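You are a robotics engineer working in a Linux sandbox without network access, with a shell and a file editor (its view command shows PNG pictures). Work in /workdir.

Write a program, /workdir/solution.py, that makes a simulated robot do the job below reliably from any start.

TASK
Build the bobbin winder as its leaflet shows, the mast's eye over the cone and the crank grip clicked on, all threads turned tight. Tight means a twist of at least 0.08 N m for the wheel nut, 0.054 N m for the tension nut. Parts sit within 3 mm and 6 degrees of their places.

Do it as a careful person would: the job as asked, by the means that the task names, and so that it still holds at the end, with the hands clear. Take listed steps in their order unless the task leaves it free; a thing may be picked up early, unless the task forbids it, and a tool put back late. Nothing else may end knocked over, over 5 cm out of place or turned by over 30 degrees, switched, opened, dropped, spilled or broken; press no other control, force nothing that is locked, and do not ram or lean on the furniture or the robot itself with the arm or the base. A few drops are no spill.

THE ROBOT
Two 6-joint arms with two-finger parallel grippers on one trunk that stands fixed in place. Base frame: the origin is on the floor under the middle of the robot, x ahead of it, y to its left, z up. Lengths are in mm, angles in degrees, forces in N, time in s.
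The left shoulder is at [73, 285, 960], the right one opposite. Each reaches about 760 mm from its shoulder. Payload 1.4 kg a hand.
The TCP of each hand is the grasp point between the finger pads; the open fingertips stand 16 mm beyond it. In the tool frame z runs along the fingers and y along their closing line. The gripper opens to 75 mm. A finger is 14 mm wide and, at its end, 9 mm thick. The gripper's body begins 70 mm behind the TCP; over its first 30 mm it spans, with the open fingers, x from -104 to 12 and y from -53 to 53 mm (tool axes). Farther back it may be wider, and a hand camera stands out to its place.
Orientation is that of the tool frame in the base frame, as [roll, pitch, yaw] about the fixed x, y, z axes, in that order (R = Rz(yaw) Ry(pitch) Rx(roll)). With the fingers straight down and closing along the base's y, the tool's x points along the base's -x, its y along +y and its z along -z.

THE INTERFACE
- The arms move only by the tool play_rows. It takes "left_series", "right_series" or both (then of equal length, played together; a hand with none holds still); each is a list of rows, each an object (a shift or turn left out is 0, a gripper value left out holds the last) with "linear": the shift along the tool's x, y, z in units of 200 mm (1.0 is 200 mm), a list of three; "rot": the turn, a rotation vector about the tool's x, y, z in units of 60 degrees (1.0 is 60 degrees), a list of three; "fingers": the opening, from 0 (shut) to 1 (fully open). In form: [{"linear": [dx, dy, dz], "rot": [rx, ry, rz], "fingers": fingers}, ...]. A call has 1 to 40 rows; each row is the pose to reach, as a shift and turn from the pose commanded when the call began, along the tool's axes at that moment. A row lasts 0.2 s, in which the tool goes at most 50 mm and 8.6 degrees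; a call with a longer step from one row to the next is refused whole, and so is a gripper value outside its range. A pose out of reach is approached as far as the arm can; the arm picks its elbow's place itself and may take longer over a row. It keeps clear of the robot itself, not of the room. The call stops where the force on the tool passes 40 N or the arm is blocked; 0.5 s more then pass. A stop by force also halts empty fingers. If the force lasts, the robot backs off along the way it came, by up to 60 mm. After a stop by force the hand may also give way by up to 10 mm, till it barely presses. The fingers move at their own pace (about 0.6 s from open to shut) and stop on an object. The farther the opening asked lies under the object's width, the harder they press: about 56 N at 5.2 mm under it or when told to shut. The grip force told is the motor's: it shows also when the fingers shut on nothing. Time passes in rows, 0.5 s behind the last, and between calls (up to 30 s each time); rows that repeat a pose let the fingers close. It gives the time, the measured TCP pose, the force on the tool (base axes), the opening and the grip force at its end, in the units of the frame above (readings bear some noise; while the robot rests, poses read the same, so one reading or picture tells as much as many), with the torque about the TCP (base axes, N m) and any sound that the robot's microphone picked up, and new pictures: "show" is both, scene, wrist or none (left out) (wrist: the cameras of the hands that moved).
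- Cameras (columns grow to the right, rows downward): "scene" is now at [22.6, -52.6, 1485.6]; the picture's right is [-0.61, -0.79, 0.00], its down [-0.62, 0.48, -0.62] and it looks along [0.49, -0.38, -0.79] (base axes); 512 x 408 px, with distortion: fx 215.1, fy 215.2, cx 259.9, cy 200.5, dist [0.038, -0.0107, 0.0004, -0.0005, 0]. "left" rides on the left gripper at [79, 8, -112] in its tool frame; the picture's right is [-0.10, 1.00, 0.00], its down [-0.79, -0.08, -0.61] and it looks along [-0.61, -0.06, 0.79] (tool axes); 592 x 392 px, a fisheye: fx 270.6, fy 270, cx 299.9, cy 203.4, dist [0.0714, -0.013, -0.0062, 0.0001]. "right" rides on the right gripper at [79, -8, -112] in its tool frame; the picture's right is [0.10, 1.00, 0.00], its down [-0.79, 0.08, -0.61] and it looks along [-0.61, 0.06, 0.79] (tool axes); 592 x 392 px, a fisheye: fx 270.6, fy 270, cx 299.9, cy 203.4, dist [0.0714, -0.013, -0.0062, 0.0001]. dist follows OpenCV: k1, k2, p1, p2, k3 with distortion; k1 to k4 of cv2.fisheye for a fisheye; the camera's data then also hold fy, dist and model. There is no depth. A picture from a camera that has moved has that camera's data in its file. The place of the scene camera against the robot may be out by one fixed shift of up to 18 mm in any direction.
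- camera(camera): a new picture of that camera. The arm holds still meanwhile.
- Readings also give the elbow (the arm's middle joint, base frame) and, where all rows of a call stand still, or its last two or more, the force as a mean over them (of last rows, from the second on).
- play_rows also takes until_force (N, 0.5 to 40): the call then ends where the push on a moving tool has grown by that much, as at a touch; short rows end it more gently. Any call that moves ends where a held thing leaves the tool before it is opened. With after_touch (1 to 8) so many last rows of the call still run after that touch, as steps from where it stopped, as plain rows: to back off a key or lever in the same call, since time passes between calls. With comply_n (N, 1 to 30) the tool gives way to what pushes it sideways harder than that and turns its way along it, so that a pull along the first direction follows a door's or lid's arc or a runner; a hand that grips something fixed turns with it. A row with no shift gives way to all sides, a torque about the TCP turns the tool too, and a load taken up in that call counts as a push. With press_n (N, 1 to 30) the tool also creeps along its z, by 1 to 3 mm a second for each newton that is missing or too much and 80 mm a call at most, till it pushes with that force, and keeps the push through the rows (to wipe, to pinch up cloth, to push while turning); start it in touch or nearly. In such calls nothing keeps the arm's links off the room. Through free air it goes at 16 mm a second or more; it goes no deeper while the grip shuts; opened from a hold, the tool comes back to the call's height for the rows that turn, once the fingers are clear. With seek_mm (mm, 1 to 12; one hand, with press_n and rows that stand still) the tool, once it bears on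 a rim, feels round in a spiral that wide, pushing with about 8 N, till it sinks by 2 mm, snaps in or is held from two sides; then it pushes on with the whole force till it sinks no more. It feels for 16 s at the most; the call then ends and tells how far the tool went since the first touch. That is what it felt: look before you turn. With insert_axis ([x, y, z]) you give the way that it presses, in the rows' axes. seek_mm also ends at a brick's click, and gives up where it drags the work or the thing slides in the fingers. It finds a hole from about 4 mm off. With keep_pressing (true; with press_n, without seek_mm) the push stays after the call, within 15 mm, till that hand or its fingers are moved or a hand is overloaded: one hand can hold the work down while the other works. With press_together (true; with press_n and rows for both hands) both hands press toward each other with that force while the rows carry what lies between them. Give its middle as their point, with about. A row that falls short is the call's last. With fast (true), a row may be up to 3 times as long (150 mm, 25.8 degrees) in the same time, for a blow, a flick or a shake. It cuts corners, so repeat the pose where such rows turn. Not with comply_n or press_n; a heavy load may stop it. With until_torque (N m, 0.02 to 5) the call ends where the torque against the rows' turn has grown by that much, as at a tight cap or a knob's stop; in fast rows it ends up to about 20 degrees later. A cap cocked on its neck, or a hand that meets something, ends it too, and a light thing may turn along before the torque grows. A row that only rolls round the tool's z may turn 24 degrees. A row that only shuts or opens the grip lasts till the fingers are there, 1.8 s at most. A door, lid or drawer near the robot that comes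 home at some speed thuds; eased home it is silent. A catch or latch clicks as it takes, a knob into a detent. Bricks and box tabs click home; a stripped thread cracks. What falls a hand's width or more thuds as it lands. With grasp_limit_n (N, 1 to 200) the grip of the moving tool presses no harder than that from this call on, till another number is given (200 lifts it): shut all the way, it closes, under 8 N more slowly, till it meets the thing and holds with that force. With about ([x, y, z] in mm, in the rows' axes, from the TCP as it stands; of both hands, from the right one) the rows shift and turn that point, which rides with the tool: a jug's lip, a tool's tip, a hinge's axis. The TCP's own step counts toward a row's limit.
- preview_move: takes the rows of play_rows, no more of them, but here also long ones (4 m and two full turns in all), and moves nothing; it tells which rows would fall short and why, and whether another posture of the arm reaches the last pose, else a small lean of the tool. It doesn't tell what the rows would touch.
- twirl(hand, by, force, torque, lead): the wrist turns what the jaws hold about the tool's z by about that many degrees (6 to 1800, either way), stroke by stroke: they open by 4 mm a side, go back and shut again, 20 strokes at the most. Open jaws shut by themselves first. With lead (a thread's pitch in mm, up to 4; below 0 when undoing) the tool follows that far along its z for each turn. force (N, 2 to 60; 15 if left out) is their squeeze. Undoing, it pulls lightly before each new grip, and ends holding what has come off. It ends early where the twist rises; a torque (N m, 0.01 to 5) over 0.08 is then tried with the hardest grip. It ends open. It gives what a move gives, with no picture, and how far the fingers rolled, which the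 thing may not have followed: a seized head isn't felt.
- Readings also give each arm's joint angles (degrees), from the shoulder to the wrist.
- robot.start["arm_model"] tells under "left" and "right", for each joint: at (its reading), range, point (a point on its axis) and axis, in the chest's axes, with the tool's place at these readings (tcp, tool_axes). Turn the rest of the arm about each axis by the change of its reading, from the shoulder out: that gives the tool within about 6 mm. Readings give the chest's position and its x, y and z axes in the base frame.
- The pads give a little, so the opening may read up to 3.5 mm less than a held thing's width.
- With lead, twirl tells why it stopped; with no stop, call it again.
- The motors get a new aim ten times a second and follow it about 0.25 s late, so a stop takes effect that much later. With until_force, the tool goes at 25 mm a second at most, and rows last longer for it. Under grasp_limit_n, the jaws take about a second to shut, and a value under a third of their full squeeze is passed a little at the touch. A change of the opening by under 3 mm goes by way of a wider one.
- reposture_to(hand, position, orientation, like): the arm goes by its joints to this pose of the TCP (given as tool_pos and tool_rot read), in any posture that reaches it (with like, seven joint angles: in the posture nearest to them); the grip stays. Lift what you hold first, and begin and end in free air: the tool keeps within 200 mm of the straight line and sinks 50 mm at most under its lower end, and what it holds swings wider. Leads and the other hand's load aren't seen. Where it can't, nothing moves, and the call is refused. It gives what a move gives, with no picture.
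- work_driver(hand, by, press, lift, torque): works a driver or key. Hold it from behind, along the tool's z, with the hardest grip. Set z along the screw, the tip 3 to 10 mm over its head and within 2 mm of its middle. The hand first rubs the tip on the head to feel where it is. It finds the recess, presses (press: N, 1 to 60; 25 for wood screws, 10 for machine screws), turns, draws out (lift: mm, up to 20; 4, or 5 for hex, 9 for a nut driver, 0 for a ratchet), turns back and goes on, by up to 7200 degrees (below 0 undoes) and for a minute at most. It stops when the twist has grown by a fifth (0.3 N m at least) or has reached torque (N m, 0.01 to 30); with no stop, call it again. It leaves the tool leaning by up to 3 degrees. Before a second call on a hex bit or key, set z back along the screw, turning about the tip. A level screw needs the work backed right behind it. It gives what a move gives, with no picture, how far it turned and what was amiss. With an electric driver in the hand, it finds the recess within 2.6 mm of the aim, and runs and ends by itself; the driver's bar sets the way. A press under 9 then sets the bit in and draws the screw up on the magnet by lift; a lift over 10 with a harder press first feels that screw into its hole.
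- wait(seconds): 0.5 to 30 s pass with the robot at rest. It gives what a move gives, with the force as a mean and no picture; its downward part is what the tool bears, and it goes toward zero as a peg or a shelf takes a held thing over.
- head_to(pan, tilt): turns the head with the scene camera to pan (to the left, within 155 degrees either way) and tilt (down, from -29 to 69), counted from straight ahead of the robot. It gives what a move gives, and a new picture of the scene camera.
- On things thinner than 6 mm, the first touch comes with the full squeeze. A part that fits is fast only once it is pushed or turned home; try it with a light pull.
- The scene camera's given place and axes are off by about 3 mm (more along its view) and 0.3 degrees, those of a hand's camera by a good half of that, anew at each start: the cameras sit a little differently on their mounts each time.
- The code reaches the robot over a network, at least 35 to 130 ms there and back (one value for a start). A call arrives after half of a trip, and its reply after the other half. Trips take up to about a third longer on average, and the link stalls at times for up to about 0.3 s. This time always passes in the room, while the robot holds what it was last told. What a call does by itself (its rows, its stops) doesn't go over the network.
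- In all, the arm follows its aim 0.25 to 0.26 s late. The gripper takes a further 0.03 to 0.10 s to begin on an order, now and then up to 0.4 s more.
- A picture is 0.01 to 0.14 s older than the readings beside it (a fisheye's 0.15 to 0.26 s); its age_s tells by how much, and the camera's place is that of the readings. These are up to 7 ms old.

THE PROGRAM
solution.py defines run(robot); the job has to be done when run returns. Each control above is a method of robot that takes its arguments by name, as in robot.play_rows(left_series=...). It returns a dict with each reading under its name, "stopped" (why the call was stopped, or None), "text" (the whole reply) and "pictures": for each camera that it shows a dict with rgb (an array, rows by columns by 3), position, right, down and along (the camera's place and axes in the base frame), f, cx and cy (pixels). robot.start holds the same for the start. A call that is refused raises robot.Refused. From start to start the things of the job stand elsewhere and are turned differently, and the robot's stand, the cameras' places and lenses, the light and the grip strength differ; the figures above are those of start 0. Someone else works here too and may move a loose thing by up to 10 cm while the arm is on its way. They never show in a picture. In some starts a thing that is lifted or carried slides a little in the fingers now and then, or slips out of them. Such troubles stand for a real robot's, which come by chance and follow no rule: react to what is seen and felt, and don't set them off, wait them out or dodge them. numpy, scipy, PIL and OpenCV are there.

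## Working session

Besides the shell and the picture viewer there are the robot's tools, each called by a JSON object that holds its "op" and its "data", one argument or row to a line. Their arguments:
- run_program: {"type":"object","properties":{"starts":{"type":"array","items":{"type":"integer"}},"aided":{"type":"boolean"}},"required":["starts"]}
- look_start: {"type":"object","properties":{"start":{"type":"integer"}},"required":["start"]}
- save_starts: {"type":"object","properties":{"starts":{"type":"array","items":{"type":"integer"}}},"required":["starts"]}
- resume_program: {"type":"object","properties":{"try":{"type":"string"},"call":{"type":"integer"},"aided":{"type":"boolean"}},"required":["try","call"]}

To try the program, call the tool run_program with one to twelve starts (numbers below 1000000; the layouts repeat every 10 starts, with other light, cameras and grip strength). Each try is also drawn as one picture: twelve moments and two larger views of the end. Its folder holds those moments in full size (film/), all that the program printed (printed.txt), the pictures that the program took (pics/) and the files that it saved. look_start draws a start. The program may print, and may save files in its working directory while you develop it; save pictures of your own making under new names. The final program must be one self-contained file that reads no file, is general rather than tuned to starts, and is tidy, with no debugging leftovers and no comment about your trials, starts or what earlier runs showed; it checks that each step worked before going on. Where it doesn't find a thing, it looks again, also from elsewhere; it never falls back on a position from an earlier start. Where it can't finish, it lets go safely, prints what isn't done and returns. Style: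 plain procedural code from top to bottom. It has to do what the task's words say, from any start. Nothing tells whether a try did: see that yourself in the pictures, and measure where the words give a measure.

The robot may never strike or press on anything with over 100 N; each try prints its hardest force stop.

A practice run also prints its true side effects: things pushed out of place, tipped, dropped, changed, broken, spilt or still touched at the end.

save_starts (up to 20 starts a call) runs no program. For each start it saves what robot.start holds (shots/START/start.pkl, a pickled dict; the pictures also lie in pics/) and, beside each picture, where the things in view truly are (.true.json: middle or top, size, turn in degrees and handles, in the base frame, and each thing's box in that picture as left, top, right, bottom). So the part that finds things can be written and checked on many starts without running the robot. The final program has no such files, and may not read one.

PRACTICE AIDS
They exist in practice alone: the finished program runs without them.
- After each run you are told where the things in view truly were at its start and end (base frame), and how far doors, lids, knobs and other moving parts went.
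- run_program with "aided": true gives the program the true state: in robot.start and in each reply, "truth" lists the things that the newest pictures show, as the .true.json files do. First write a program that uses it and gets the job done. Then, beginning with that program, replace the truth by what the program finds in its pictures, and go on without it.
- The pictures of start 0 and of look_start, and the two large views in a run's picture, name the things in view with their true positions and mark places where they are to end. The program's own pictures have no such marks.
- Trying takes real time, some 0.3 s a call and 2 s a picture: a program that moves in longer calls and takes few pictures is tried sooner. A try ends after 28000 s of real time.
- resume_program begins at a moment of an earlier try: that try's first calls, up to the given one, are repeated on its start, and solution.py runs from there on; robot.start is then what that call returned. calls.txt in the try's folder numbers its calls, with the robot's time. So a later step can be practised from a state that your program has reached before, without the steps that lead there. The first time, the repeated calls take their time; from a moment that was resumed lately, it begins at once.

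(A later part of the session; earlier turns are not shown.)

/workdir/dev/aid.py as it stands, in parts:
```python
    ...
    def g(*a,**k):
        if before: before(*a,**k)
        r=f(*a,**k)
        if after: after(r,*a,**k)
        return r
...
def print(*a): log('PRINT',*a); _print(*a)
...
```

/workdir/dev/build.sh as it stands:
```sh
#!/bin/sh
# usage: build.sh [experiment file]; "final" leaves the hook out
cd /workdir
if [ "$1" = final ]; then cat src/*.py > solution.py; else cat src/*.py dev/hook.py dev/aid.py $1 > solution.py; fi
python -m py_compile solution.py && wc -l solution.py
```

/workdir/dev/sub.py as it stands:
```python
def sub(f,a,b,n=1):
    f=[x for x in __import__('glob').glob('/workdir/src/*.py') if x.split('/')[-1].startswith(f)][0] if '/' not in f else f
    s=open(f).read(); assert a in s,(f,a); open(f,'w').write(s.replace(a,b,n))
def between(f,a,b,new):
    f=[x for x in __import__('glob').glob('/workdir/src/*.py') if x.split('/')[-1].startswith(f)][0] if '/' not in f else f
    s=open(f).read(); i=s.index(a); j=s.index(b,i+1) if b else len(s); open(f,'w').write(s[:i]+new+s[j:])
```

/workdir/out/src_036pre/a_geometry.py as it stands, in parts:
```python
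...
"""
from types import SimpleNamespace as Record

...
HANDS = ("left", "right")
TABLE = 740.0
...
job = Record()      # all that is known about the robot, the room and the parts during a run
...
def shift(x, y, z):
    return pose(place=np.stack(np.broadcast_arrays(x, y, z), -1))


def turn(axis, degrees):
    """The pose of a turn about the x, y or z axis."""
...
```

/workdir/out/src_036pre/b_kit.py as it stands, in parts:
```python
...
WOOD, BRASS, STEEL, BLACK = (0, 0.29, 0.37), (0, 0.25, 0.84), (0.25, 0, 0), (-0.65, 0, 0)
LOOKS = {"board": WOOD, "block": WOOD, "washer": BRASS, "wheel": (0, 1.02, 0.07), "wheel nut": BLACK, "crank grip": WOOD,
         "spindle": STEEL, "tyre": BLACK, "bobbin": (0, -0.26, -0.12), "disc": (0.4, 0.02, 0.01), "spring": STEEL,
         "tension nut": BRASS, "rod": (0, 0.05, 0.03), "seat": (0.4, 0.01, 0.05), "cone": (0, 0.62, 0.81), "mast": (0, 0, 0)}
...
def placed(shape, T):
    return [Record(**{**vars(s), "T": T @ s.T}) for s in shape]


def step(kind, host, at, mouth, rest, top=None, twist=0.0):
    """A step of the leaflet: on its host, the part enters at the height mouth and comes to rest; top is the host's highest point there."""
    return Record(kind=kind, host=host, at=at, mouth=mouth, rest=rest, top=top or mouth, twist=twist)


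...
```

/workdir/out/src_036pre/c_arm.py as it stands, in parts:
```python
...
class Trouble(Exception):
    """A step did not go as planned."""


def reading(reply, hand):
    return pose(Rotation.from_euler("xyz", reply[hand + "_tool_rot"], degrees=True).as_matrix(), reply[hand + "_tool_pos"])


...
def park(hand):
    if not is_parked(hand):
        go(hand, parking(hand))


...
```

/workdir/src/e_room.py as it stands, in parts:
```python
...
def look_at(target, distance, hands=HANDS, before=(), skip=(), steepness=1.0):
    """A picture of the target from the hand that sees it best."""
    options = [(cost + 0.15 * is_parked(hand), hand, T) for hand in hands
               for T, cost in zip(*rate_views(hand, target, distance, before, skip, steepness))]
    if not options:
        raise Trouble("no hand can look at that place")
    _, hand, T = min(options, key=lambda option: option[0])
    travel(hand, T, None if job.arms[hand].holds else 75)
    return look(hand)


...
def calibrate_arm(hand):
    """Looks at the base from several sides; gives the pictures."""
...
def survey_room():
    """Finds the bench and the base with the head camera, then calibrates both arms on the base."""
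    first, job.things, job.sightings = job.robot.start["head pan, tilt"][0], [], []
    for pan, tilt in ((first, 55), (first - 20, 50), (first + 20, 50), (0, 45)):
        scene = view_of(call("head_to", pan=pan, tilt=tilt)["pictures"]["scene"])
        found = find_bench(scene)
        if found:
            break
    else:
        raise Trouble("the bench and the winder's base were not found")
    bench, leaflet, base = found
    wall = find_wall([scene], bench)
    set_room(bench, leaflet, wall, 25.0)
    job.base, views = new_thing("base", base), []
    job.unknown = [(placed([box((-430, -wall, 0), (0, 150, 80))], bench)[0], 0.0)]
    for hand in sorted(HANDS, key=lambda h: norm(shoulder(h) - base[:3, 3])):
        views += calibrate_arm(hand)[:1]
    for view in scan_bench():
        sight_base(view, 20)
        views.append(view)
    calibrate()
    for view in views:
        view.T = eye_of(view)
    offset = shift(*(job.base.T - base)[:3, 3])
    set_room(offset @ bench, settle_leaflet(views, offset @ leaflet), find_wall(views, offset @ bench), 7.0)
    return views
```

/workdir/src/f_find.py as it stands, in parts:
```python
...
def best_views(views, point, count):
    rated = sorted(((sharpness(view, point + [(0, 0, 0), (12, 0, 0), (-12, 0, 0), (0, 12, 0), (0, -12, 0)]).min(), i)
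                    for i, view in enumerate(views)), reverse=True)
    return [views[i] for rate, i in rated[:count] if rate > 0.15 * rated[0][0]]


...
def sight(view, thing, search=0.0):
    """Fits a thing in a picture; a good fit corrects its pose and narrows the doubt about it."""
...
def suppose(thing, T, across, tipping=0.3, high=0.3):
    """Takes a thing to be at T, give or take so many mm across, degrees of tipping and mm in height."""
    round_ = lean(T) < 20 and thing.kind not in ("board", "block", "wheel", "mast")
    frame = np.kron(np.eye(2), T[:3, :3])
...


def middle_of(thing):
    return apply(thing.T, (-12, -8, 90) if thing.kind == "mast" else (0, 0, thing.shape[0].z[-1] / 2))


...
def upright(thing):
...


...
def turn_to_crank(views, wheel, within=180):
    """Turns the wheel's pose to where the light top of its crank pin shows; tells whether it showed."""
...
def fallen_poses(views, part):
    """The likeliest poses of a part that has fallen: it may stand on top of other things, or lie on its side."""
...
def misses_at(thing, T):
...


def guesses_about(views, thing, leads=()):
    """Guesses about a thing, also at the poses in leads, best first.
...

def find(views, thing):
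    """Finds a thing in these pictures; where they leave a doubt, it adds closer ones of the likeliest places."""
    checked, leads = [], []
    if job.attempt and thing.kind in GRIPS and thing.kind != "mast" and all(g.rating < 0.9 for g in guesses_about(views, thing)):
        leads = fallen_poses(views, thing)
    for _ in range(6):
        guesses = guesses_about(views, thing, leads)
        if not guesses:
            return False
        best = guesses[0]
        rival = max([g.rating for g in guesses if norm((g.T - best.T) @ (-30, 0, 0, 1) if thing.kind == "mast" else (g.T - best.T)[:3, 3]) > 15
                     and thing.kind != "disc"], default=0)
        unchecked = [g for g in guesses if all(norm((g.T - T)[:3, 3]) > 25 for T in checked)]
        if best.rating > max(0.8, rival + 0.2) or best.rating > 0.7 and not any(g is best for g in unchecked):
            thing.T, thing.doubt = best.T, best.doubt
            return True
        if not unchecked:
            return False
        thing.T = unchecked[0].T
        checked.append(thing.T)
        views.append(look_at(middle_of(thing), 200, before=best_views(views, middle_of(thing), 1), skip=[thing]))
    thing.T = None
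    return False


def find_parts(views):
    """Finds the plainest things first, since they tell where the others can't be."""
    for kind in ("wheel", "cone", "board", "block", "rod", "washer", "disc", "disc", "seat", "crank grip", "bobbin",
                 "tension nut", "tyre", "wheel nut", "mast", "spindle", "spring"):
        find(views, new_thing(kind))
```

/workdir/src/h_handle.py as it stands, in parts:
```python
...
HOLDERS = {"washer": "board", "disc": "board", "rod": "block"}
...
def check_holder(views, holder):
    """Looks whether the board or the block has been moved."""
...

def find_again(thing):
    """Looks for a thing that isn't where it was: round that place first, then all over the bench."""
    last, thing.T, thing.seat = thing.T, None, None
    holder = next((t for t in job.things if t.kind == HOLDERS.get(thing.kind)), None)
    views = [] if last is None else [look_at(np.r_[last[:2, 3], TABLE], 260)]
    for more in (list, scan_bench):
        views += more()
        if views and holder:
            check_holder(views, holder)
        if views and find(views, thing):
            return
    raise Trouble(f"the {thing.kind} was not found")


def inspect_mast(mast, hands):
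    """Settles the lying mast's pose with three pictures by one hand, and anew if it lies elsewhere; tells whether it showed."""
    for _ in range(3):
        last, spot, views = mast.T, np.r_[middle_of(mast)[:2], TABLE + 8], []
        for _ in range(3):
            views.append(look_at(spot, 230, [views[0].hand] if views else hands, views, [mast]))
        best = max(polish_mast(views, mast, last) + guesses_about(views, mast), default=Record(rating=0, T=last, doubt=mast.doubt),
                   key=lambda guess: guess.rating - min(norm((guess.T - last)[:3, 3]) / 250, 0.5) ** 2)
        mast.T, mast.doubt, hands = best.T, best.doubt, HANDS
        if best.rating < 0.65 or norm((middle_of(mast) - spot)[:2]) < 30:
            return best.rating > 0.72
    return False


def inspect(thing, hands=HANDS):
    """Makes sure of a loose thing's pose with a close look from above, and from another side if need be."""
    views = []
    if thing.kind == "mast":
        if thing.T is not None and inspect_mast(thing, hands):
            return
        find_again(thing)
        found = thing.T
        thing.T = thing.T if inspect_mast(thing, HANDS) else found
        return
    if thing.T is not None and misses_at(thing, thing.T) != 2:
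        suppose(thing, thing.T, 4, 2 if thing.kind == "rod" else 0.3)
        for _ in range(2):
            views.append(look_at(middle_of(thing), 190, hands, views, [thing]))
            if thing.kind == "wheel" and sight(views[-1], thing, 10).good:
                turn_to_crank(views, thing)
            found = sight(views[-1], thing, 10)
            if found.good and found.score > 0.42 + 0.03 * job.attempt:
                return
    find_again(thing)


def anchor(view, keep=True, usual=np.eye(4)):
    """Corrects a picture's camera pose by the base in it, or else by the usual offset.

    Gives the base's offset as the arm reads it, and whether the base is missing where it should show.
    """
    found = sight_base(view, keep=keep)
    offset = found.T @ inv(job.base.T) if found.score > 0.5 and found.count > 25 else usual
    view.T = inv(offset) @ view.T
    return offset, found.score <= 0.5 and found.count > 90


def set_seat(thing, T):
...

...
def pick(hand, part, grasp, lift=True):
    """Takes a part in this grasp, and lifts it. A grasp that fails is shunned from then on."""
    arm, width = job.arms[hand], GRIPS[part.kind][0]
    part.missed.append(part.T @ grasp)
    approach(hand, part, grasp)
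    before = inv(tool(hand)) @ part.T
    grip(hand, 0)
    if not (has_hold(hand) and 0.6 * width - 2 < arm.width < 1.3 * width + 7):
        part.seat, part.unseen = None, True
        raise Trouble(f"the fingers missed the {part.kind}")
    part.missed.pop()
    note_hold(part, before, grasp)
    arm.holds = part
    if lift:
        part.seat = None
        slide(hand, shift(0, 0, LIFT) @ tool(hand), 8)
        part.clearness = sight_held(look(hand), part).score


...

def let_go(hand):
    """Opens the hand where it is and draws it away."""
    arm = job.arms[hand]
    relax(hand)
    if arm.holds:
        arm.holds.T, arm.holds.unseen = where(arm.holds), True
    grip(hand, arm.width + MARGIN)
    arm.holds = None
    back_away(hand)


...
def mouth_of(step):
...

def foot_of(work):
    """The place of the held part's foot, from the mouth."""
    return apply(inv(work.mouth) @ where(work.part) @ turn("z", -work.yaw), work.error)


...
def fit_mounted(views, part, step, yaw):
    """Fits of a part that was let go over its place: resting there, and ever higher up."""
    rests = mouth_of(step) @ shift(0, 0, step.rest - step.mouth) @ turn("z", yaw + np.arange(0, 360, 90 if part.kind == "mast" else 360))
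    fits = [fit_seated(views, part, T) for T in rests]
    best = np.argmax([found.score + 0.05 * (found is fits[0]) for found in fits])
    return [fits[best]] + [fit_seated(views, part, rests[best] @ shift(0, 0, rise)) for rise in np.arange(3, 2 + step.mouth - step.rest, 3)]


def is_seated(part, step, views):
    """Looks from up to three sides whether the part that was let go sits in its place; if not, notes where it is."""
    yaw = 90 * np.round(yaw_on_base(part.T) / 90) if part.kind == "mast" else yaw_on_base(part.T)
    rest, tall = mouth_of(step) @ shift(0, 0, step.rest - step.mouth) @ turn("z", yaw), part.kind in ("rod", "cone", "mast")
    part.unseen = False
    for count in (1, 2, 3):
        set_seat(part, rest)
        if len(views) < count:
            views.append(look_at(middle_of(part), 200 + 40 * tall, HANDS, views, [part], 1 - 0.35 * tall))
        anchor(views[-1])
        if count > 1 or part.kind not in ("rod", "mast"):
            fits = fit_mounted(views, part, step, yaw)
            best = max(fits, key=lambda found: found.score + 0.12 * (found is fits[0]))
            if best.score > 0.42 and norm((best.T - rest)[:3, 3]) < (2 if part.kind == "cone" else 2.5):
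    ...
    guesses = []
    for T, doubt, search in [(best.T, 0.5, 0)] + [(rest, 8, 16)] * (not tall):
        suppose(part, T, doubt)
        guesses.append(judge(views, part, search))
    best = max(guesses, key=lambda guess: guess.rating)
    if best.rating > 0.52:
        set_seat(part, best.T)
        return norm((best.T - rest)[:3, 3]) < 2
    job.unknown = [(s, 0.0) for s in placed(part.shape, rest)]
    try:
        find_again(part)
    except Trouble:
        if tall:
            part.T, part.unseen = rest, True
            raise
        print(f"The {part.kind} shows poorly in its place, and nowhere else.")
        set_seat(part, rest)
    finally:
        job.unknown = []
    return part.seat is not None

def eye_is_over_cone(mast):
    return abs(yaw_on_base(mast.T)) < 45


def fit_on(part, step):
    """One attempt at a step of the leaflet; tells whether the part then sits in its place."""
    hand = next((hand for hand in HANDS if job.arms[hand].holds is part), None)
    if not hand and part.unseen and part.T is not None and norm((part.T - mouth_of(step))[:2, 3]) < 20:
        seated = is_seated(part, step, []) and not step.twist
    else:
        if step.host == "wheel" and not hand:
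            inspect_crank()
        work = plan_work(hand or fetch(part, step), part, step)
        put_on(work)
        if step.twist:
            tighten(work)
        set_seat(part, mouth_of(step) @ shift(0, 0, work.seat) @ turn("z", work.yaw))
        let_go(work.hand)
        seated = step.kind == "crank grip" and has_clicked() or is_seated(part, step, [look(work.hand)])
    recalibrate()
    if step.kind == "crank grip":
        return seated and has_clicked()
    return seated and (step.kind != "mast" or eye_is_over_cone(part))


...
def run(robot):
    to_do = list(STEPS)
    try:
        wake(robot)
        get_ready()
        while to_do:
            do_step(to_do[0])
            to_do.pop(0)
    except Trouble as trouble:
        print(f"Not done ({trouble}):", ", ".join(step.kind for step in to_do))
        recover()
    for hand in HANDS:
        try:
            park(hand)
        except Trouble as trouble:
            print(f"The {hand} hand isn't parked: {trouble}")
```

```bash
cd /workdir; diff out/src_036pre/f_find.py src/f_find.py | head -80; grep -n "FOUND\|guesses\|STEP\|PRINT\|seated" runs/036_start164/log.txt | cut -c1-220 | tail -60
```

```text
151a152,163
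> def floor_under(points, below, part):
>     """The height of the table, or of the highest flat top lower than below, under each point."""
>     floor = np.full(points.shape[:-1], TABLE)
>     for thing in job.things:
>         for s in placed(thing.shape[:1], thing.T) if thing is not part and upright(thing) else ():
>             if s.r[0] + s.half.min() > 20:
>                 top = s.T[2, 3] + s.z[1]
>                 over = norm(np.maximum(abs(apply(inv(s.T), points)[..., :2]) - s.half, 0), axis=-1) < s.r[0] + 2
>                 floor = np.where(over & (top < below), np.maximum(floor, top), floor)
>     return floor
> 
> 
173c185
<     taken = [t for t in job.things if t is not thing and upright(t) and (t is not board or LOOKS[thing.kind] == WOOD)]
---
>     taken = [t for t in job.things if t is not thing and upright(t)]
273,274c285,286
< def guess_by_wire(views, mast):
<     """Guesses about a mast whose foot doesn't show, as on the dark base: a picture gives its stem's line, the others its height."""
---
> def clearest_lines(views, count):
>     """The ends of the clearest thin lines in all pictures, and how they shift for each mm that they lie over the plate."""
276a289,294
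>     lines = sorted([(strength, ends, view.T[:3, 3] - ends) for view in views for strength, ends in view.lines], key=lambda line: -line[0])
>     return [(ends, up / up[:, 2:]) for _, ends, up in lines[:count]]
> 
> 
> def guess_by_wire(views, mast):
>     """Guesses about a mast whose foot doesn't show, as on the dark base: a picture gives its stem's line, the others its height."""
278,280c296,297
<     for _, ends, view in sorted([(*line, view) for view in views for line in view.lines], key=lambda line: -line[0])[:12]:
<         up = view.T[:3, 3] - ends
<         low, high = np.moveaxis(ends + up / up[:, 2:] * (heights - PLATE), 1, 0)
---
>     for ends, up in clearest_lines(views, 12):
>         low, high = np.moveaxis(ends + up * (heights - PLATE), 1, 0)
304,305c321,385
< def guesses_about(views, thing):
<     """Guesses about a thing, best first; one beyond the tape is likelier to be a part of the other kit."""
---
> def on_its_side(part):
>     """The pose in which a turned part lies on a level floor, with its middle over the origin."""
>     body = part.shape[0]
>     poses = turn("y", np.arange(80, 125, 0.5)) @ shift(0, 0, -body.z[-1] / 2)
>     heights = -apply(poses, np.column_stack([body.r, 0 * body.r, body.z]))[..., 2].min(1)
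>     return shift(0, 0, heights.min()) @ poses[np.argmin(heights)]
> 
> 
> def rate_rod(views, T):
>     """How clearly the pictures show a thin bar at T that ends where the rod does, unlike an edge, a seam or the mast's wire."""
>     before, after, own = ridge(views, *apply(T, np.array([[-30, 88, 15], [-3, 115, 85]])[..., None] * UP), 3)
>     return own - max(before, after)
> 
> 
> def best_outline(views, part, place, rest, reach, slabs):
>     """How strongly, and in which pose, the pictures best show a part that rests freely on the floor round this place."""
>     grid, body = np.arange(-reach, reach + 0.1, 1.25), part.shape[0]
>     places = place @ shift(*np.meshgrid(grid, grid), 0).reshape(-1, 4, 4)
>     spots, room = places[:, :3, 3], np.array([6 + 0.7 * min(body.r.max(), body.z[-1] / 2)])
>     floors = floor_under(spots + 7 * turn("z", np.arange(0, 360, 90))[:, None, :3, 0], np.inf, part)
>     free = np.all(abs(floors - spots[:, 2]) < 1, 0) & on_bench(spots, 15)
>     free &= clearance(spots[:, None] + (room + 2) * UP, room, slabs, 1.0).min(-1) > 0
>     near = best_views(views, apply(place @ rest, body.z[-1] / 2 * UP), 2) if free.any() else []
>     strength = free * sum(cv2.dilate(outline_strength(view, part.shape, place @ rest, places @ rest, ()).reshape(len(grid), -1), None).ravel()
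>                           for view in near) / (len(near) + 0.4)
>     best = places[np.argmax(strength)] @ rest
>     return strength.max() * (0.4 + rate_rod(near, best) if part.kind == "rod" else 1), best
> 
> 
> def fallen_poses(views, part):
>     """The likeliest poses of a part that has fallen: it may stand on top of other things, or lie on its side."""
>     body, points, slabs = part.shape[0], apply(job.bench, BENCH_GRID[::4, ::4]), obstacles(skip=[part], room=False)
>     floors, radius, side = floor_under(points, np.inf, part), np.median(body.r), on_its_side(part)
>     seen = on_bench(points) & (np.max([sharpness(view, points) for view in views], 0) > 0.15)
>     tiles = np.dstack([40 * np.round(points[..., :2] / 40), floors])[seen & ((floors > TABLE) | (part.kind == "rod"))]
>     starts = [(shift(*tile), np.eye(4), 20) for tile in np.unique(tiles, axis=0)]
>     for floor in (0, PLATE) if body.z[-1] > body.r.max() else ():
>         if part.kind == "rod":
>             lines = [ends + up * (floor + radius - PLATE) - radius * UP for ends, up in clearest_lines(views, 24)]
107:[251 473] PRINT Trying the cone again: dropped
108:[257 482] STEP cone 1
112:[266 496]    guesses 1 0 []
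113:[266 496]    guesses 1 10 [(np.float64(0.32), [-107, -9, 40], 94), (np.float64(0.31), [-100, -16, 40], 94), (np.float64(0.25), [-104, -12, 40], 94)]
114:[269 505]    guesses 2 10 [(np.float64(0.35), [-107, -9, 40], 94), (np.float64(0.32), [-100, -16, 40], 94), (np.float64(0.29), [-104, -12, 40], 94)]
115:[272 513]    guesses 3 10 [(np.float64(0.31), [-107, -9, 40], 94), (np.float64(0.3), [-100, -16, 40], 94), (np.float64(0.27), [-104, -12, 40], 94)]
116:[275 518]    guesses 4 10 [(np.float64(0.31), [-105, 54, 0], 0), (np.float64(0.25), [-107, -9, 40], 94), (np.float64(0.25), [-100, -16, 40], 94)]
117:[278 525]    guesses 5 10 [(np.float64(0.38), [-107, -9, 40], 94), (np.float64(0.33), [-100, -16, 40], 94), (np.float64(0.29), [-104, -12, 40], 94)]
118:[281 532]    guesses 6 10 [(np.float64(0.26), [-107, 54, 0], 0), (np.float64(0.26), [-107, -9, 40], 94), (np.float64(0.25), [-116, 6, 40], 94)]
120:[284 541]   FOUND False cone False true [([-95.0, -4.0, 72.0], 0)]
121:[302 568]    guesses 13 0 [(np.float64(0.26), [-113, 54, 0], 0), (np.float64(0.16), [150, 9, 0], 0), (np.float64(0.12), [192, -59, 0], 0)]
122:[302 568]    guesses 13 10 [(np.float64(0.41), [-105, -78, 40], 94), (np.float64(0.31), [-126, -79, 40], 94), (np.float64(0.3), [-98, 10, 40], 94)]
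124:[305 587]    guesses 14 10 [(np.float64(0.41), [-105, -78, 40], 94), (np.float64(0.31), [-126, -79, 40], 94), (np.float64(0.3), [-98, 10, 40], 94)]
125:[308 593]    guesses 15 10 [(np.float64(0.4), [-105, -78, 40], 94), (np.float64(0.32), [-126, -79, 40], 94), (np.float64(0.25), [-113, 54, 0], 0)]
126:[311 601]    guesses 16 10 [(np.float64(0.4), [-105, -78, 40], 94), (np.float64(0.32), [-126, -79, 40], 94), (np.float64(0.24), [-98, 10, 40], 94)]
127:[314 609]    guesses 17 10 [(np.float64(0.4), [-105, -78, 40], 94), (np.float64(0.32), [-126, -79, 40], 94), (np.float64(0.24), [-98, 10, 40], 94)]
129:[317 617]    guesses 18 10 [(np.float64(0.4), [-105, -78, 40], 94), (np.float64(0.32), [-126, -79, 40], 94), (np.float64(0.24), [-98, 10, 40], 94)]
131:[320 626]   FOUND False cone False true [([-94.0, -6.0, 72.0], 0)]
132:[320 626] PRINT Trying the cone again: the cone was not found
133:[326 634] STEP cone 2
135:[344 658]    guesses 6 0 [(np.float64(0.2), [-107, 54, 0], 0), (np.float64(0.12), [192, -59, 0], 0)]
136:[344 658]    guesses 6 10 [(np.float64(0.34), [-95, -18, 40], 94), (np.float64(0.3), [-89, -16, 40], 94), (np.float64(0.25), [-91, -15, 40], 94)]
137:[347 671]    guesses 7 10 [(np.float64(0.35), [-95, -18, 40], 94), (np.float64(0.26), [-89, -16, 40], 94), (np.float64(0.22), [-91, -15, 40], 94)]
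139:[350 679]    guesses 8 10 [(np.float64(0.37), [-95, -18, 40], 94), (np.float64(0.32), [-41, 97, 0], 0), (np.float64(0.27), [-89, -16, 40], 94)]
140:[353 685]    guesses 9 10 [(np.float64(0.25), [-95, -18, 40], 94), (np.float64(0.2), [-41, 97, 0], 0), (np.float64(0.18), [-89, -16, 40], 94)]
141:[356 692]    guesses 10 10 [(np.float64(0.25), [-95, -18, 40], 94), (np.float64(0.18), [-89, -16, 40], 94), (np.float64(0.17), [-39, 97, 0], 0)]
142:[359 701]    guesses 11 10 [(np.float64(0.25), [-95, -18, 40], 94), (np.float64(0.18), [-89, -16, 40], 94), (np.float64(0.17), [-39, 97, 0], 0)]
144:[364 716]   FOUND False cone False true [([-93.0, -6.0, 72.0], 0)]
145:[364 716] PRINT Trying the cone again: the cone was not found
146:[372 730] STEP cone 3
148:[392 765]    guesses 6 0 [(np.float64(0.27), [-131, 46, 0], 0), (np.float64(0.21), [150, 11, 0], 0), (np.float64(0.19), [-41, 67, 0], 0)]
149:[392 765]    guesses 6 10 [(np.float64(0.38), [-94, -17, 40], 94), (np.float64(0.33), [-98, 77, 40], 94), (np.float64(0.28), [-103, 77, 40], 94)]
150:[397 787]    guesses 7 10 [(np.float64(0.37), [-94, -17, 40], 94), (np.float64(0.27), [-98, 77, 40], 94), (np.float64(0.22), [-95, 80, 0], 0)]
151:[400 795]    guesses 8 10 [(np.float64(0.42), [-94, -17, 40], 94), (np.float64(0.24), [-98, 77, 40], 94), (np.float64(0.22), [150, 11, 0], 0)]
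152:[403 803]    guesses 9 10 [(np.float64(0.42), [-94, -17, 40], 94), (np.float64(0.24), [-98, 77, 40], 94), (np.float64(0.21), [150, 11, 0], 0)]
153:[406 810]    guesses 10 10 [(np.float64(0.42), [-94, -17, 40], 94), (np.float64(0.27), [150, 11, 0], 0), (np.float64(0.24), [-98, 77, 40], 94)]
155:[409 820]    guesses 11 10 [(np.float64(0.3), [-94, -17, 40], 94), (np.float64(0.27), [150, 11, 0], 0), (np.float64(0.09), [-98, 77, 40], 94)]
157:[412 828]   FOUND False cone False true [([-93.0, -6.0, 72.0], 0)]
158:[412 828] PRINT Trying the cone again: the cone was not found
159:[418 836] STEP cone 4
162:[436 862]    guesses 6 0 [(np.float64(0.18), [-117, 54, 0], 0), (np.float64(0.17), [150, 9, 0], 0), (np.float64(0.14), [196, -57, 0], 0)]
163:[436 862]    guesses 6 10 [(np.float64(0.47), [-92, -17, 40], 94), (np.float64(0.37), [-86, -15, 40], 94), (np.float64(0.36), [-126, 70, 40], 94)]
165:[439 878]    guesses 7 10 [(np.float64(0.39), [-92, -17, 40], 94), (np.float64(0.31), [-86, -15, 40], 94), (np.float64(0.29), [-126, 70, 40], 94)]
167:[442 886] PRINT Trying the cone again: something holds the left arm back
168:[448 893] STEP cone 5
172:[457 906]    guesses 1 0 [(np.float64(0.18), [149, 11, 0], 0), (np.float64(0.1), [-78, -84, 0], 0), (np.float64(0.09), [-63, -124, 0], 0)]
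173:[457 906]    guesses 1 10 [(np.float64(0.49), [-105, -10, 40], 95), (np.float64(0.42), [-106, -10, 40], 94), (np.float64(0.39), [-102, -14, 40], 94)]
174:[460 916]    guesses 2 10 [(np.float64(0.35), [-105, -10, 40], 95), (np.float64(0.32), [-106, -10, 40], 94), (np.float64(0.31), [-102, -14, 40], 94)]
175:[463 925]    guesses 3 10 [(np.float64(0.35), [-105, -10, 40], 95), (np.float64(0.35), [-106, -10, 40], 94), (np.float64(0.33), [-102, -14, 40], 94)]
176:[466 931]    guesses 4 10 [(np.float64(0.35), [-105, -10, 40], 95), (np.float64(0.35), [-106, -10, 40], 94), (np.float64(0.33), [-102, -14, 40], 94)]
177:[469 940]    guesses 5 10 [(np.float64(0.25), [-135, 22, 0], 0), (np.float64(0.23), [-102, -14, 40], 94), (np.float64(0.22), [-106, -10, 40], 94)]
178:[472 948]    guesses 6 10 [(np.float64(0.25), [-102, -14, 40], 94), (np.float64(0.24), [-106, -10, 40], 94), (np.float64(0.23), [-105, -8, 40], 94)]
180:[475 957]   FOUND False cone False true [([-94.0, -6.0, 72.0], 0)]
181:[493 984]    guesses 13 0 [(np.float64(0.16), [149, 11, 0], 0), (np.float64(0.1), [190, -53, 0], 0)]
182:[493 984]    guesses 13 10 [(np.float64(0.25), [-90, 10, 40], 94), (np.float64(0.21), [-138, 45, 40], 94), (np.float64(0.2), [-140, 38, 40], 94)]
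185:[496 1003] PRINT Trying the cone again: something holds the left arm back
186:[502 1011] STEP cone 6
187:[511 1030]  seated False 3 seen [2.3 0.2 0.3] true [ 1.9 -1.3  0.5  0. ]
190:[514 1039] STEP cone 7
201:[529 1058]  seated True 1 seen [ 1.2  1.  -0. ] true [0.4 0.  0.5 0. ]
```

```bash
cd /workdir; cat dev/aid.py | cut -c1-260; head -40 runs/036_start169/log.txt | cut -c1-200
```

```text
NAMES={'washer':'thrust washer','wheel':'drive wheel','wheel nut':'wheel nut','crank grip':'crank grip','spindle':'winder spindle','tyre':'rubber tyre','bobbin':'plastic bobbin','disc':'tension disc0','disc2':'tension disc1','spring':'tension spring','tension 
def true_base():
    b=job.robot.truth.get('winder base'); return b and shift(*b['centre'][:2],TABLE)@turn('z',b['yaw'])
def true_of(part,origin=None):
    if true_base() is None or where(part) is None: return None
    n=NAMES.get(part.kind,'thread mast').rstrip('0'); off=true_base()@inv(job.base.T); p=apply(off,where(part)[:3,3])
    ts=[t for t in job.robot.newest if t['name']==n]
    if not ts: return None
    t=min(ts,key=lambda t:norm(np.array(t['centre'])-p)); c=apply(inv(true_base()),t['centre'])
    c=c-[0,0,t['size'][2]/2] if part.kind!='mast' else c-(inv(job.base.T)@where(part))[:3,:3]@[-29,-20.5,79]
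    return np.r_[c-(0 if origin is None else origin),t['tilt']].round(1)
def inb(T): return (inv(job.base.T)@T)[:3,3]
def tl(T): return int(round((180-lean(T))*np.sign(-T[2,0])))
def wrapf(name,after=None,before=None):
    f=globals()[name]
    def g(*a,**k):
        if before: before(*a,**k)
        r=f(*a,**k)
        if after: after(r,*a,**k)
        return r
    globals()[name]=g
def caller(n=3): return _sys._getframe(n).f_code.co_name
def _m(r,w,touching=False):
    part=w.part
    log('  touch' if touching else '  near',r.round(1),'true',true_of(part,inb(mouth_of(w.step))),'slip',step_of(inv(part.grasped)@part.in_hand)[3:].round(1),'sc',job.hs,job.bs,*(['SLID',part.slid] if part.slid else []))
wrapf('measure',_m)
wrapf('sight_held',lambda r,*a,**k:setattr(job,'hs',round(r.score,2)))
wrapf('sight_base',lambda r,*a,**k:setattr(job,'bs',round(r.score,2)))
wrapf('pick',lambda r,hand,part,G,lift=True:log(' picked w',job.arms[hand].width,'sc',getattr(job,'hs',0),'slip',step_of(inv(part.grasped)@part.in_hand).round(1),'err',true_of(part,inb(where(part))),*(['SLID',part.slid] if part.slid else [])),lambda hand,part,
def _ft(r,view,thing,search=0.):
    if caller(3)=='approach' or caller(4)=='inspect': log('  see',thing.kind,'pick' if caller(3)=='approach' else 'insp',r.score,r.colour,(r.T-thing.T)[:3,3].round(1))
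wrapf('fit_thing',_ft)
wrapf('find',lambda r,views,th:log(' find',th.kind,r,len(views),true_of(th,inb(th.T)) if r else ''))
wrapf('inspect_mast',lambda r,m,h:log(' inspect mast',r,true_of(m,inb(m.T))))
wrapf('find_again',None,lambda th:log(' FIND AGAIN',th.kind))
wrapf('lay_down',lambda r,hand,part,T:log(' laid',part.kind,T[:3,3].round(0),'err',true_of(part,inb(T))))
wrapf('is_seated',lambda r,part,step,views:log(' seated',r,len(views),'seen',None if part.T is None else (inb(part.T)-inb(mouth_of(step))-[0,0,step.rest-step.mouth]).round(1),'true',true_of(part,inb(mouth_of(step))+[0,0,step.rest-step.mouth])))
wrapf('lower_cone',lambda r,w:log('  cone lowered',r))
wrapf('sight_rod',lambda r,v:log('   rod top',(inb(first('rod').T@shift(0,0,85))-[*HOLE,91]).round(1),'true',true_of(first('rod'),np.array([*HOLE,6]))))
_call0=call
def call(control,**k):
    try: return _call0(control,**k)
    except Trouble as t: log('  REFUSED',t); raise
def _tk0(hand): job.tk=(job.arms[hand].q,job.robot.last['clock'])
def _tk1(r,hand):
    d=job.arms[hand].q-job.tk[0]
    if abs(d).max()>0.35: log('  takeover moved',d.round(1),job.robot.last['clock']-job.tk[1])
wrapf('take_over',_tk1,_tk0)
wrapf('plan_work',lambda w,*a:log(' work yaw',w.yaw,'stroke',w.stroke,'tilt',tl(tool_over(w,UP))))
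wrapf('sight_crank',lambda r,v,a:log('   crank',r,heading(first('wheel').seat[:3,0])))
wrapf('eye_is_over_cone',lambda r,m:log(' eye',r,heading(m.seat[:3,0])))
wrapf('has_entered',lambda r,w:log('  in?',r,foot_of(w).round(1)))
wrapf('rub',lambda r,w,m,rad,*a:log('  rub',np.round(m[:2],1),rad,foot_of(w).round(1)))
wrapf('lower',lambda r,w:log('  lowered',r))
wrapf('catches',lambda r,w,m:log('  catches',r))
wrapf('withdraw',None,lambda w:log('  withdraw'))
wrapf('bear_down',lambda r,w,n:log('  push',n,foot_of(w).round(1)))
def _o(r,w,place,to,*a,**k):
    if to>0: log('  stroke',round(turned_by(w)),'M',r[w.hand+'_moment'][2],'w',job.arms[w.hand].width,'z',foot_of(w)[2],'STOP' if r['stopped'] else '')
wrapf('swing',_o)
def _c(r,control,**k):
    s=[l for l in sounds() if l.strip() and 'picture' not in l]
    if r.get('stopped') and 'until_torque' not in k or any(w in r['text'] for w in ('click','thud','crack','heard','sound')): log('  TEXT',r.get('stopped'),s)
wrapf('call',_c)
def _sr(views):
    for h in HANDS: log(h,job.arms[h].fault.round(1),sum(s.hand==h and s.site is not None for s in job.sightings))
    if true_base() is not None: log('base off',step_of(inv(true_base())@job.base.T),'wall',job.wall)
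wrapf('survey_room',_sr)
wrapf('find_parts',lambda r,v:checkpoint('survey'))
wrapf('fit_on',lambda r,part,step:log('RESULT',step.kind,r,'cpu',int(_time.process_time())),lambda part,step:log('STEP',step.kind,job.attempt))
wrapf('do_step',lambda r,step:checkpoint(step.kind))
_print=print
def print(*a): log('PRINT',*a); _print(*a)
_QUIET|={'<listcomp>'}
_fit2=fit
def _sv(r,view,part,touching=False): save('fit',view.n,part.kind,r.T,r.T,r.score,r.count,view.T,[])
wrapf('sight_held',_sv)
wrapf('drag',None,lambda part,p:log(' DRAG',part.kind,p.hand,round(p.cost),p.way.round(0),'lean',round(180-lean(p.tool)),'from',part.T[:3,3].round(0),'spot',apply(inv(part.T),p.spot).round(0)))
wrapf('plan_detour',lambda p,part,goal:log(' detour',part.kind,round(min(p.cost,999))))
wrapf('rate_turning',lambda c,*a:log(' turning',c.round(0)))
def _tm():
    t=[t for t in job.robot.newest if t['name']=='thread mast']; b=job.robot.truth.get('winder base')
    return (wrap(t[0]['yaw']-b['yaw']),t[0]['tilt']) if t and b else None
def _s0(w): job.ih=w.part.in_hand; job.ev=dict(in_hand=w.part.in_hand,held=inv(w.offset)@tool(w.hand),hand=w.hand,base=job.base.T,things=[(t.kind,t.T) for t in job.things if t is not w.part])
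def _s1(r,w):
    a,b=job.fa[-2:]; T=job.ev['held']@w.part.in_hand; save('side',a.view.n,job.ev,T,a.score,a.view.T)
    log('   side foot',a.score,a.count,'arm',b.score,b.count,'base',job.bs,'corr',w.correction.round(1),'yaw',round(yaw_on_base(T)),round(lean(T)),'true',_tm())
wrapf('fit_along',lambda r,*a:setattr(job,'fa',getattr(job,'fa',[])[-1:]+[r]))
wrapf('sight_from_side',_s1,_s0)
wrapf('watch',lambda r,w:log('  watch',r,round(norm((tool(other(w.hand))@mount(other(w.hand))-w.mouth)[:3,3]))))
[15 24]   takeover moved [ 0.  -0.2  0.4 -0.2 -0.1 -0. ] 1.5
[65 99] left [ 1.1 -1.5  1.8 -1.9 -1.9 -1.7  0.2  0.2  0.3  0.9  0.1 -0.   0.1 -0.6] 9
[65 99] right [ 0.1 -1.6  1.3 -2.4  1.5  0.4 -0.   0.1 -0.   2.5 -0.  -0.3 -0.5 -0.6] 7
[65 99] base off [ 0.    0.    0.48 -1.22 -6.25  0.  ] wall 592.0
[65 99]  find wheel True 8 [-0.4 -0.1 -0.1  0. ]
[65 99]  find cone True 8 [ 0.1 -0.   0.5  0. ]
[65 99]  find board True 8 [-327.4 -172.7  -53.9   90. ]
[65 99]  find block True 8 [-56.1 -15.  -54.   90. ]
[65 99]  find rod True 8 [3.6 1.9 0.5 8. ]
[65 99]  find washer True 8 [-3.5 -1.9 -0.5  0. ]
[65 99]  find disc True 8 [-1.  -0.  -0.4  0. ]
[79 147] PRINT Looking round again: no hand can look at that place
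[111 204]   takeover moved [-0.   0.1 -0.5  0.4  0.1 -0. ] 2.1
[144 250] left [ 0.  -1.7  1.5 -1.4  0.   0.   0.1  0.3  0.4  1.  -0.1  0.3  0.  -0.5] 0
[144 250] right [ 0.  -1.7  1.5 -1.4  0.   0.   0.   0.1 -0.1  2.3  0.  -0.   0.  -0.5] 0
[144 250] base off [  -0.     -0.    -99.   -134.89 -116.88    0.  ] wall 602.0
[144 250]    guesses 8 0 [(np.float64(1.08), [-271, -219, 0], 1)]
[144 250]    guesses 8 0 [(np.float64(1.08), [-271, -219, 0], 1)]
[144 250]  find wheel True 8 [-31.2 409.6   0.1   0. ]
[144 250]   FOUND True wheel (array([-271., -219.,   13.]), 1) true [([-302.0, 190.0, 13.0], 0)]
[144 250]    guesses 8 0 [(np.float64(0.92), [-355, -74, 0], 0), (np.float64(0.84), [-348, -57, 0], 0), (np.float64(0.76), [-365, -97, 0], 0)]
[144 250]    guesses 8 0 [(np.float64(0.92), [-355, -74, 0], 0), (np.float64(0.84), [-348, -57, 0], 0), (np.float64(0.76), [-365, -97, 0], 0)]
[147 259]    guesses 9 0 [(np.float64(0.79), [-365, -79, 0], 0)]
[147 259]  find cone True 9 [213.8 335.4   0.4   0. ]
[147 259]   FOUND True cone (array([-365.,  -79.,   48.]), 0) true [([-151.0, 256.0, 48.0], 0)]
[147 259]    guesses 9 0 [(np.float64(0.64), [-325, 152, 0], 0), (np.float64(0.63), [-325, 152, 0], 0), (np.float64(0.61), [-120, -107, 0], 0)]
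[150 270]    guesses 10 0 [(np.float64(0.75), [-327, 148, 0], 0), (np.float64(0.61), [-331, 147, 0], 0), (np.float64(0.6), [-123, -91, 0], 0)]
[150 270]  find board True 10 [  70.9 -133.4  -53.9   90. ]
[150 270]   FOUND True board (array([-327.,  148.,    3.]), 0) true []
[150 270]    guesses 10 0 [(np.float64(0.95), [-126, -95, 0], 0), (np.float64(0.88), [-127, -94, 0], 0), (np.float64(0.7), [-113, -92, 0], 0)]
[150 270]  find block True 10 [-129.6  109.3  -53.9   90. ]
[150 270]   FOUND True block (array([-126.,  -95.,   11.]), 0) true []
[150 270]    guesses 10 0 [(np.float64(0.81), [-130, -70, 6], 8), (np.float64(0.5), [-122, -120, 6], 6)]
[150 270]    guesses 10 10 [(np.float64(1.1), [-88, 296, 5], 91), (np.float64(0.92), [-72, 211, 5], 91), (np.float64(0.81), [-130, -70, 6], 8)]
[155 309]    guesses 11 10 [(np.float64(1.1), [-88, 296, 5], 91), (np.float64(0.84), [-72, 211, 5], 91), (np.float64(0.81), [-130, -70, 6], 8)]
[155 309]  find rod True 11 [ -84.2 -265.5    1.9    8. ]
[155 309]   FOUND True rod (array([-80., 254.,   4.]), 91) true [([-172.0, 30.0, 49.0], 8)]
[155 309]    guesses 11 0 [(np.float64(0.9), [-348, 200, 13], 0), (np.float64(0.63), [-416, 122, 0], 0), (np.float64(0.6), [-308, 91, 13], 0)]
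[155 309]    guesses 11 0 [(np.float64(0.9), [-348, 200, 13], 0), (np.float64(0.63), [-416, 122, 0], 0), (np.float64(0.6), [-308, 91, 13], 0)]
[155 309]  find washer True 11 [473.6  -6.   -0.4   0. ]
```

```bash
cd /workdir; grep -hE "^\[[0-9 ]+\] (left|right) \[" runs/035_start*/log.txt runs/036_start*/log.txt | awk '{print $3, $NF}' | paste - - ; cp -r src out/src_037pre
cat > /tmp/e1.py <<'EOF'
exec(open('dev/sub.py').read())
sub('f','''    taken = [t for t in job.things if t is not thing and upright(t)]
    found, guesses''','''    taken = [t for t in job.things if t is not thing and upright(t) and (t is not board or LOOKS[thing.kind] == WOOD)]
    found, guesses''')
sub('a','from types import','from contextlib import suppress\nfrom types import')
sub('c','''    """A step did not go as planned."""
''','''    """A step did not go as planned."""


class OutOfSight(Trouble):
    """No hand's camera can be brought over a place."""
''')
sub('e','raise Trouble("no hand can look at that place")','raise OutOfSight("no hand can look at that place")')
between('f','def find(views, thing):','def find_parts','''def find(views, thing, leads=()):
    """Finds a thing in these pictures; where they leave a doubt, it adds closer ones of the likeliest places."""
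    checked, beyond = [], []
    for _ in range(6):
        guesses = [g for g in guesses_about(views, thing, leads) if all(norm((g.T - T)[:3, 3]) > 25 for T in beyond)]
        if not guesses:
            return False
        best = guesses[0]
        rival = max([g.rating for g in guesses if norm((g.T - best.T) @ (-30, 0, 0, 1) if thing.kind == "mast" else (g.T - best.T)[:3, 3]) > 15
                     and thing.kind != "disc"], default=0)
        unchecked = [g for g in guesses if all(norm((g.T - T)[:3, 3]) > 25 for T in checked)]
        if best.rating > max(0.8, rival + 0.2) or best.rating > 0.7 and not any(g is best for g in unchecked):
            thing.T, thing.doubt = best.T, best.doubt
            return True
        if not unchecked:
            return False
        thing.T = unchecked[0].T
        checked.append(thing.T)
        try:
            views.append(look_at(middle_of(thing), 200, before=best_views(views, middle_of(thing), 1), skip=[thing]))
        except OutOfSight:
            beyond.append(thing.T)
    thing.T = None
    return False


''')
between('h','def find_again(thing):','def inspect_mast','''def find_again(thing, leads=()):
    """Looks for a thing that isn't where it was: round that place first, then all over the bench. After trouble, it may have fallen."""
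    last, thing.T, thing.seat, views = thing.T, None, None, []
    holder = next((t for t in job.things if t.kind == HOLDERS.get(thing.kind)), None)
    with suppress(OutOfSight):
        views += [] if last is None else [look_at(np.r_[last[:2, 3], TABLE], 260)]
    for more in (list, scan_bench):
        views += more()
        if not views:
            continue
        if holder:
            check_holder(views, holder)
        fallen = job.attempt and thing.kind != "mast" and all(g.rating < 0.9 for g in guesses_about(views, thing, leads))
        if find(views, thing, [*leads, *(fallen_poses(views, thing) if fallen else ())]):
            return
    raise Trouble(f"the {thing.kind} was not found")


def find_lost(part, rest):
    """Looks for a part that has left the hand unseen. Till it is found, it is taken to have dropped into its place."""
    job.unknown = [(s, 0.0) for s in placed(part.shape, rest)]
    try:
        find_again(part, [rest])
    except Trouble:
        part.T, part.unseen = rest, True
        raise
    finally:
        job.unknown = []


''')
between('h','def inspect(thing, hands=HANDS):','def anchor','''def inspect_part(part, hands):
    """Settles a part's pose with a close look from above, and from another side if need be; tells whether it showed."""
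    views = []
    suppose(part, part.T, 4, 2 if part.kind == "rod" else 0.3)
    for _ in range(2):
        views.append(look_at(middle_of(part), 190, hands, views, [part]))
        if part.kind == "wheel" and sight(views[-1], part, 10).good:
            turn_to_crank(views, part)
        found = sight(views[-1], part, 10)
        if found.good and found.score > 0.42 + 0.03 * job.attempt:
            return True
    return False


def inspect(part, hands=HANDS):
    """Makes sure of a loose part's pose, and finds the part anew if it isn't there or has been missed there twice."""
    with suppress(OutOfSight):
        if part.T is not None and (inspect_mast(part, hands) if part.kind == "mast" else
                                   misses_at(part, part.T) != 2 and inspect_part(part, hands)):
            return
    find_again(part)
    if part.kind == "mast":
        found = part.T
        part.T = part.T if inspect_mast(part, HANDS) else found


''')
sub('h','''        part.seat, part.unseen = None, True
        raise Trouble(f"the fingers missed''','''        part.seat, part.unseen = None, part.seat is not None
        raise Trouble(f"the fingers missed''')
sub('h','''    let_go(hand)
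    suppose(part, T, 3)
''','''    let_go(hand)
    suppose(part, T, 3)
    part.unseen = False
''')
sub('h','''def foot_of(work):''','''def rest_of(step):
    return mouth_of(step) @ shift(0, 0, step.rest - step.mouth)


def foot_of(work):''')
sub('h','rests = mouth_of(step) @ shift(0, 0, step.rest - step.mouth) @ turn(','rests = rest_of(step) @ turn(')
sub('h','''    rest, tall = mouth_of(step) @ shift(0, 0, step.rest - step.mouth) @ turn("z", yaw), part.kind in ("rod", "cone", "mast")
    part.unseen = False
''','''    rest, tall = rest_of(step) @ turn("z", yaw), part.kind in ("rod", "cone", "mast")
    felt, part.unseen = part.seat is not None, False
''')
between('h','''    job.unknown = [(s, 0.0) for s in placed(part.shape, rest)]
    try:
        find_again(part)
''','def eye_is_over_cone','''    try:
        find_lost(part, rest)
    except Trouble:
        if tall or not felt:
            raise
        print(f"The {part.kind} was felt to go home; it shows poorly there, and nowhere else.")
        set_seat(part, rest)
    return norm((part.T - rest)[:3, 3]) < 2


''')
sub('h','''    if not hand and part.unseen and part.T is not None and norm((part.T - mouth_of(step))[:2, 3]) < 20:
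''','''    if not hand and part.unseen and not is_at_mouth(part, step):
        find_lost(part, rest_of(step))
        part.unseen = is_at_mouth(part, step)
    if not hand and part.unseen:
''')
sub('h','''def fit_on(part, step):''','''def is_at_mouth(part, step):
    return part.T is not None and norm((part.T - mouth_of(step))[:2, 3]) < 20


def fit_on(part, step):''')
sub('e','''    for pan, tilt in ((first, 55), (first - 20, 50), (first + 20, 50), (0, 45)):
''','''    for hand in HANDS:
        park(hand)
    for pan, tilt in np.roll([(first, 55), (first - 20, 50), (first + 20, 50), (0, 45)], -job.attempt, 0).tolist():
''')
sub('e','''        views += calibrate_arm(hand)[:1]
''','''        views += calibrate_arm(hand)[:1]
        if sum(s.site is job.base for s in job.sightings) < 3:
            raise Trouble("the hand's camera doesn't show the base")
''')
EOF
python /tmp/e1.py; dev/build.sh; grep -n "unseen" src/*.py
```

```text
left 0	right 8
left 8	right 8
left 10	right 7
left 7	right 8
left 9	right 7
left 9	right 6
left 8	right 9
left 6	right 11
left 10	right 8
left 10	right 7
left 0	right 9
left 8	right 8
left 10	right 8
left 9	right 8
left 10	right 8
left 7	right 9
left 6	right 9
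left 9	right 7
left 9	right 6
left 8	right 8
left 8	right 9
left 9	right 8
left 9	right 7
left 0	right 0
2847 solution.py
src/e_room.py:214:    thing = Record(kind=kind, shape=SHAPES[kind], T=T, doubt=None, seat=None, unseen=False, done=False, turning=None, missed=[])
src/h_handle.py:63:    """Looks for a part that has left the hand unseen. Till it is found, it is taken to have dropped into its place."""
src/h_handle.py:68:        part.T, part.unseen = rest, True
src/h_handle.py:249:        part.seat, part.unseen = None, part.seat is not None
src/h_handle.py:273:        arm.holds.T, arm.holds.unseen = where(arm.holds), True
src/h_handle.py:287:    part.unseen = False
src/h_handle.py:673:    felt, part.unseen = part.seat is not None, False
src/h_handle.py:714:    if not hand and part.unseen and not is_at_mouth(part, step):
src/h_handle.py:716:        part.unseen = is_at_mouth(part, step)
src/h_handle.py:717:    if not hand and part.unseen:
```

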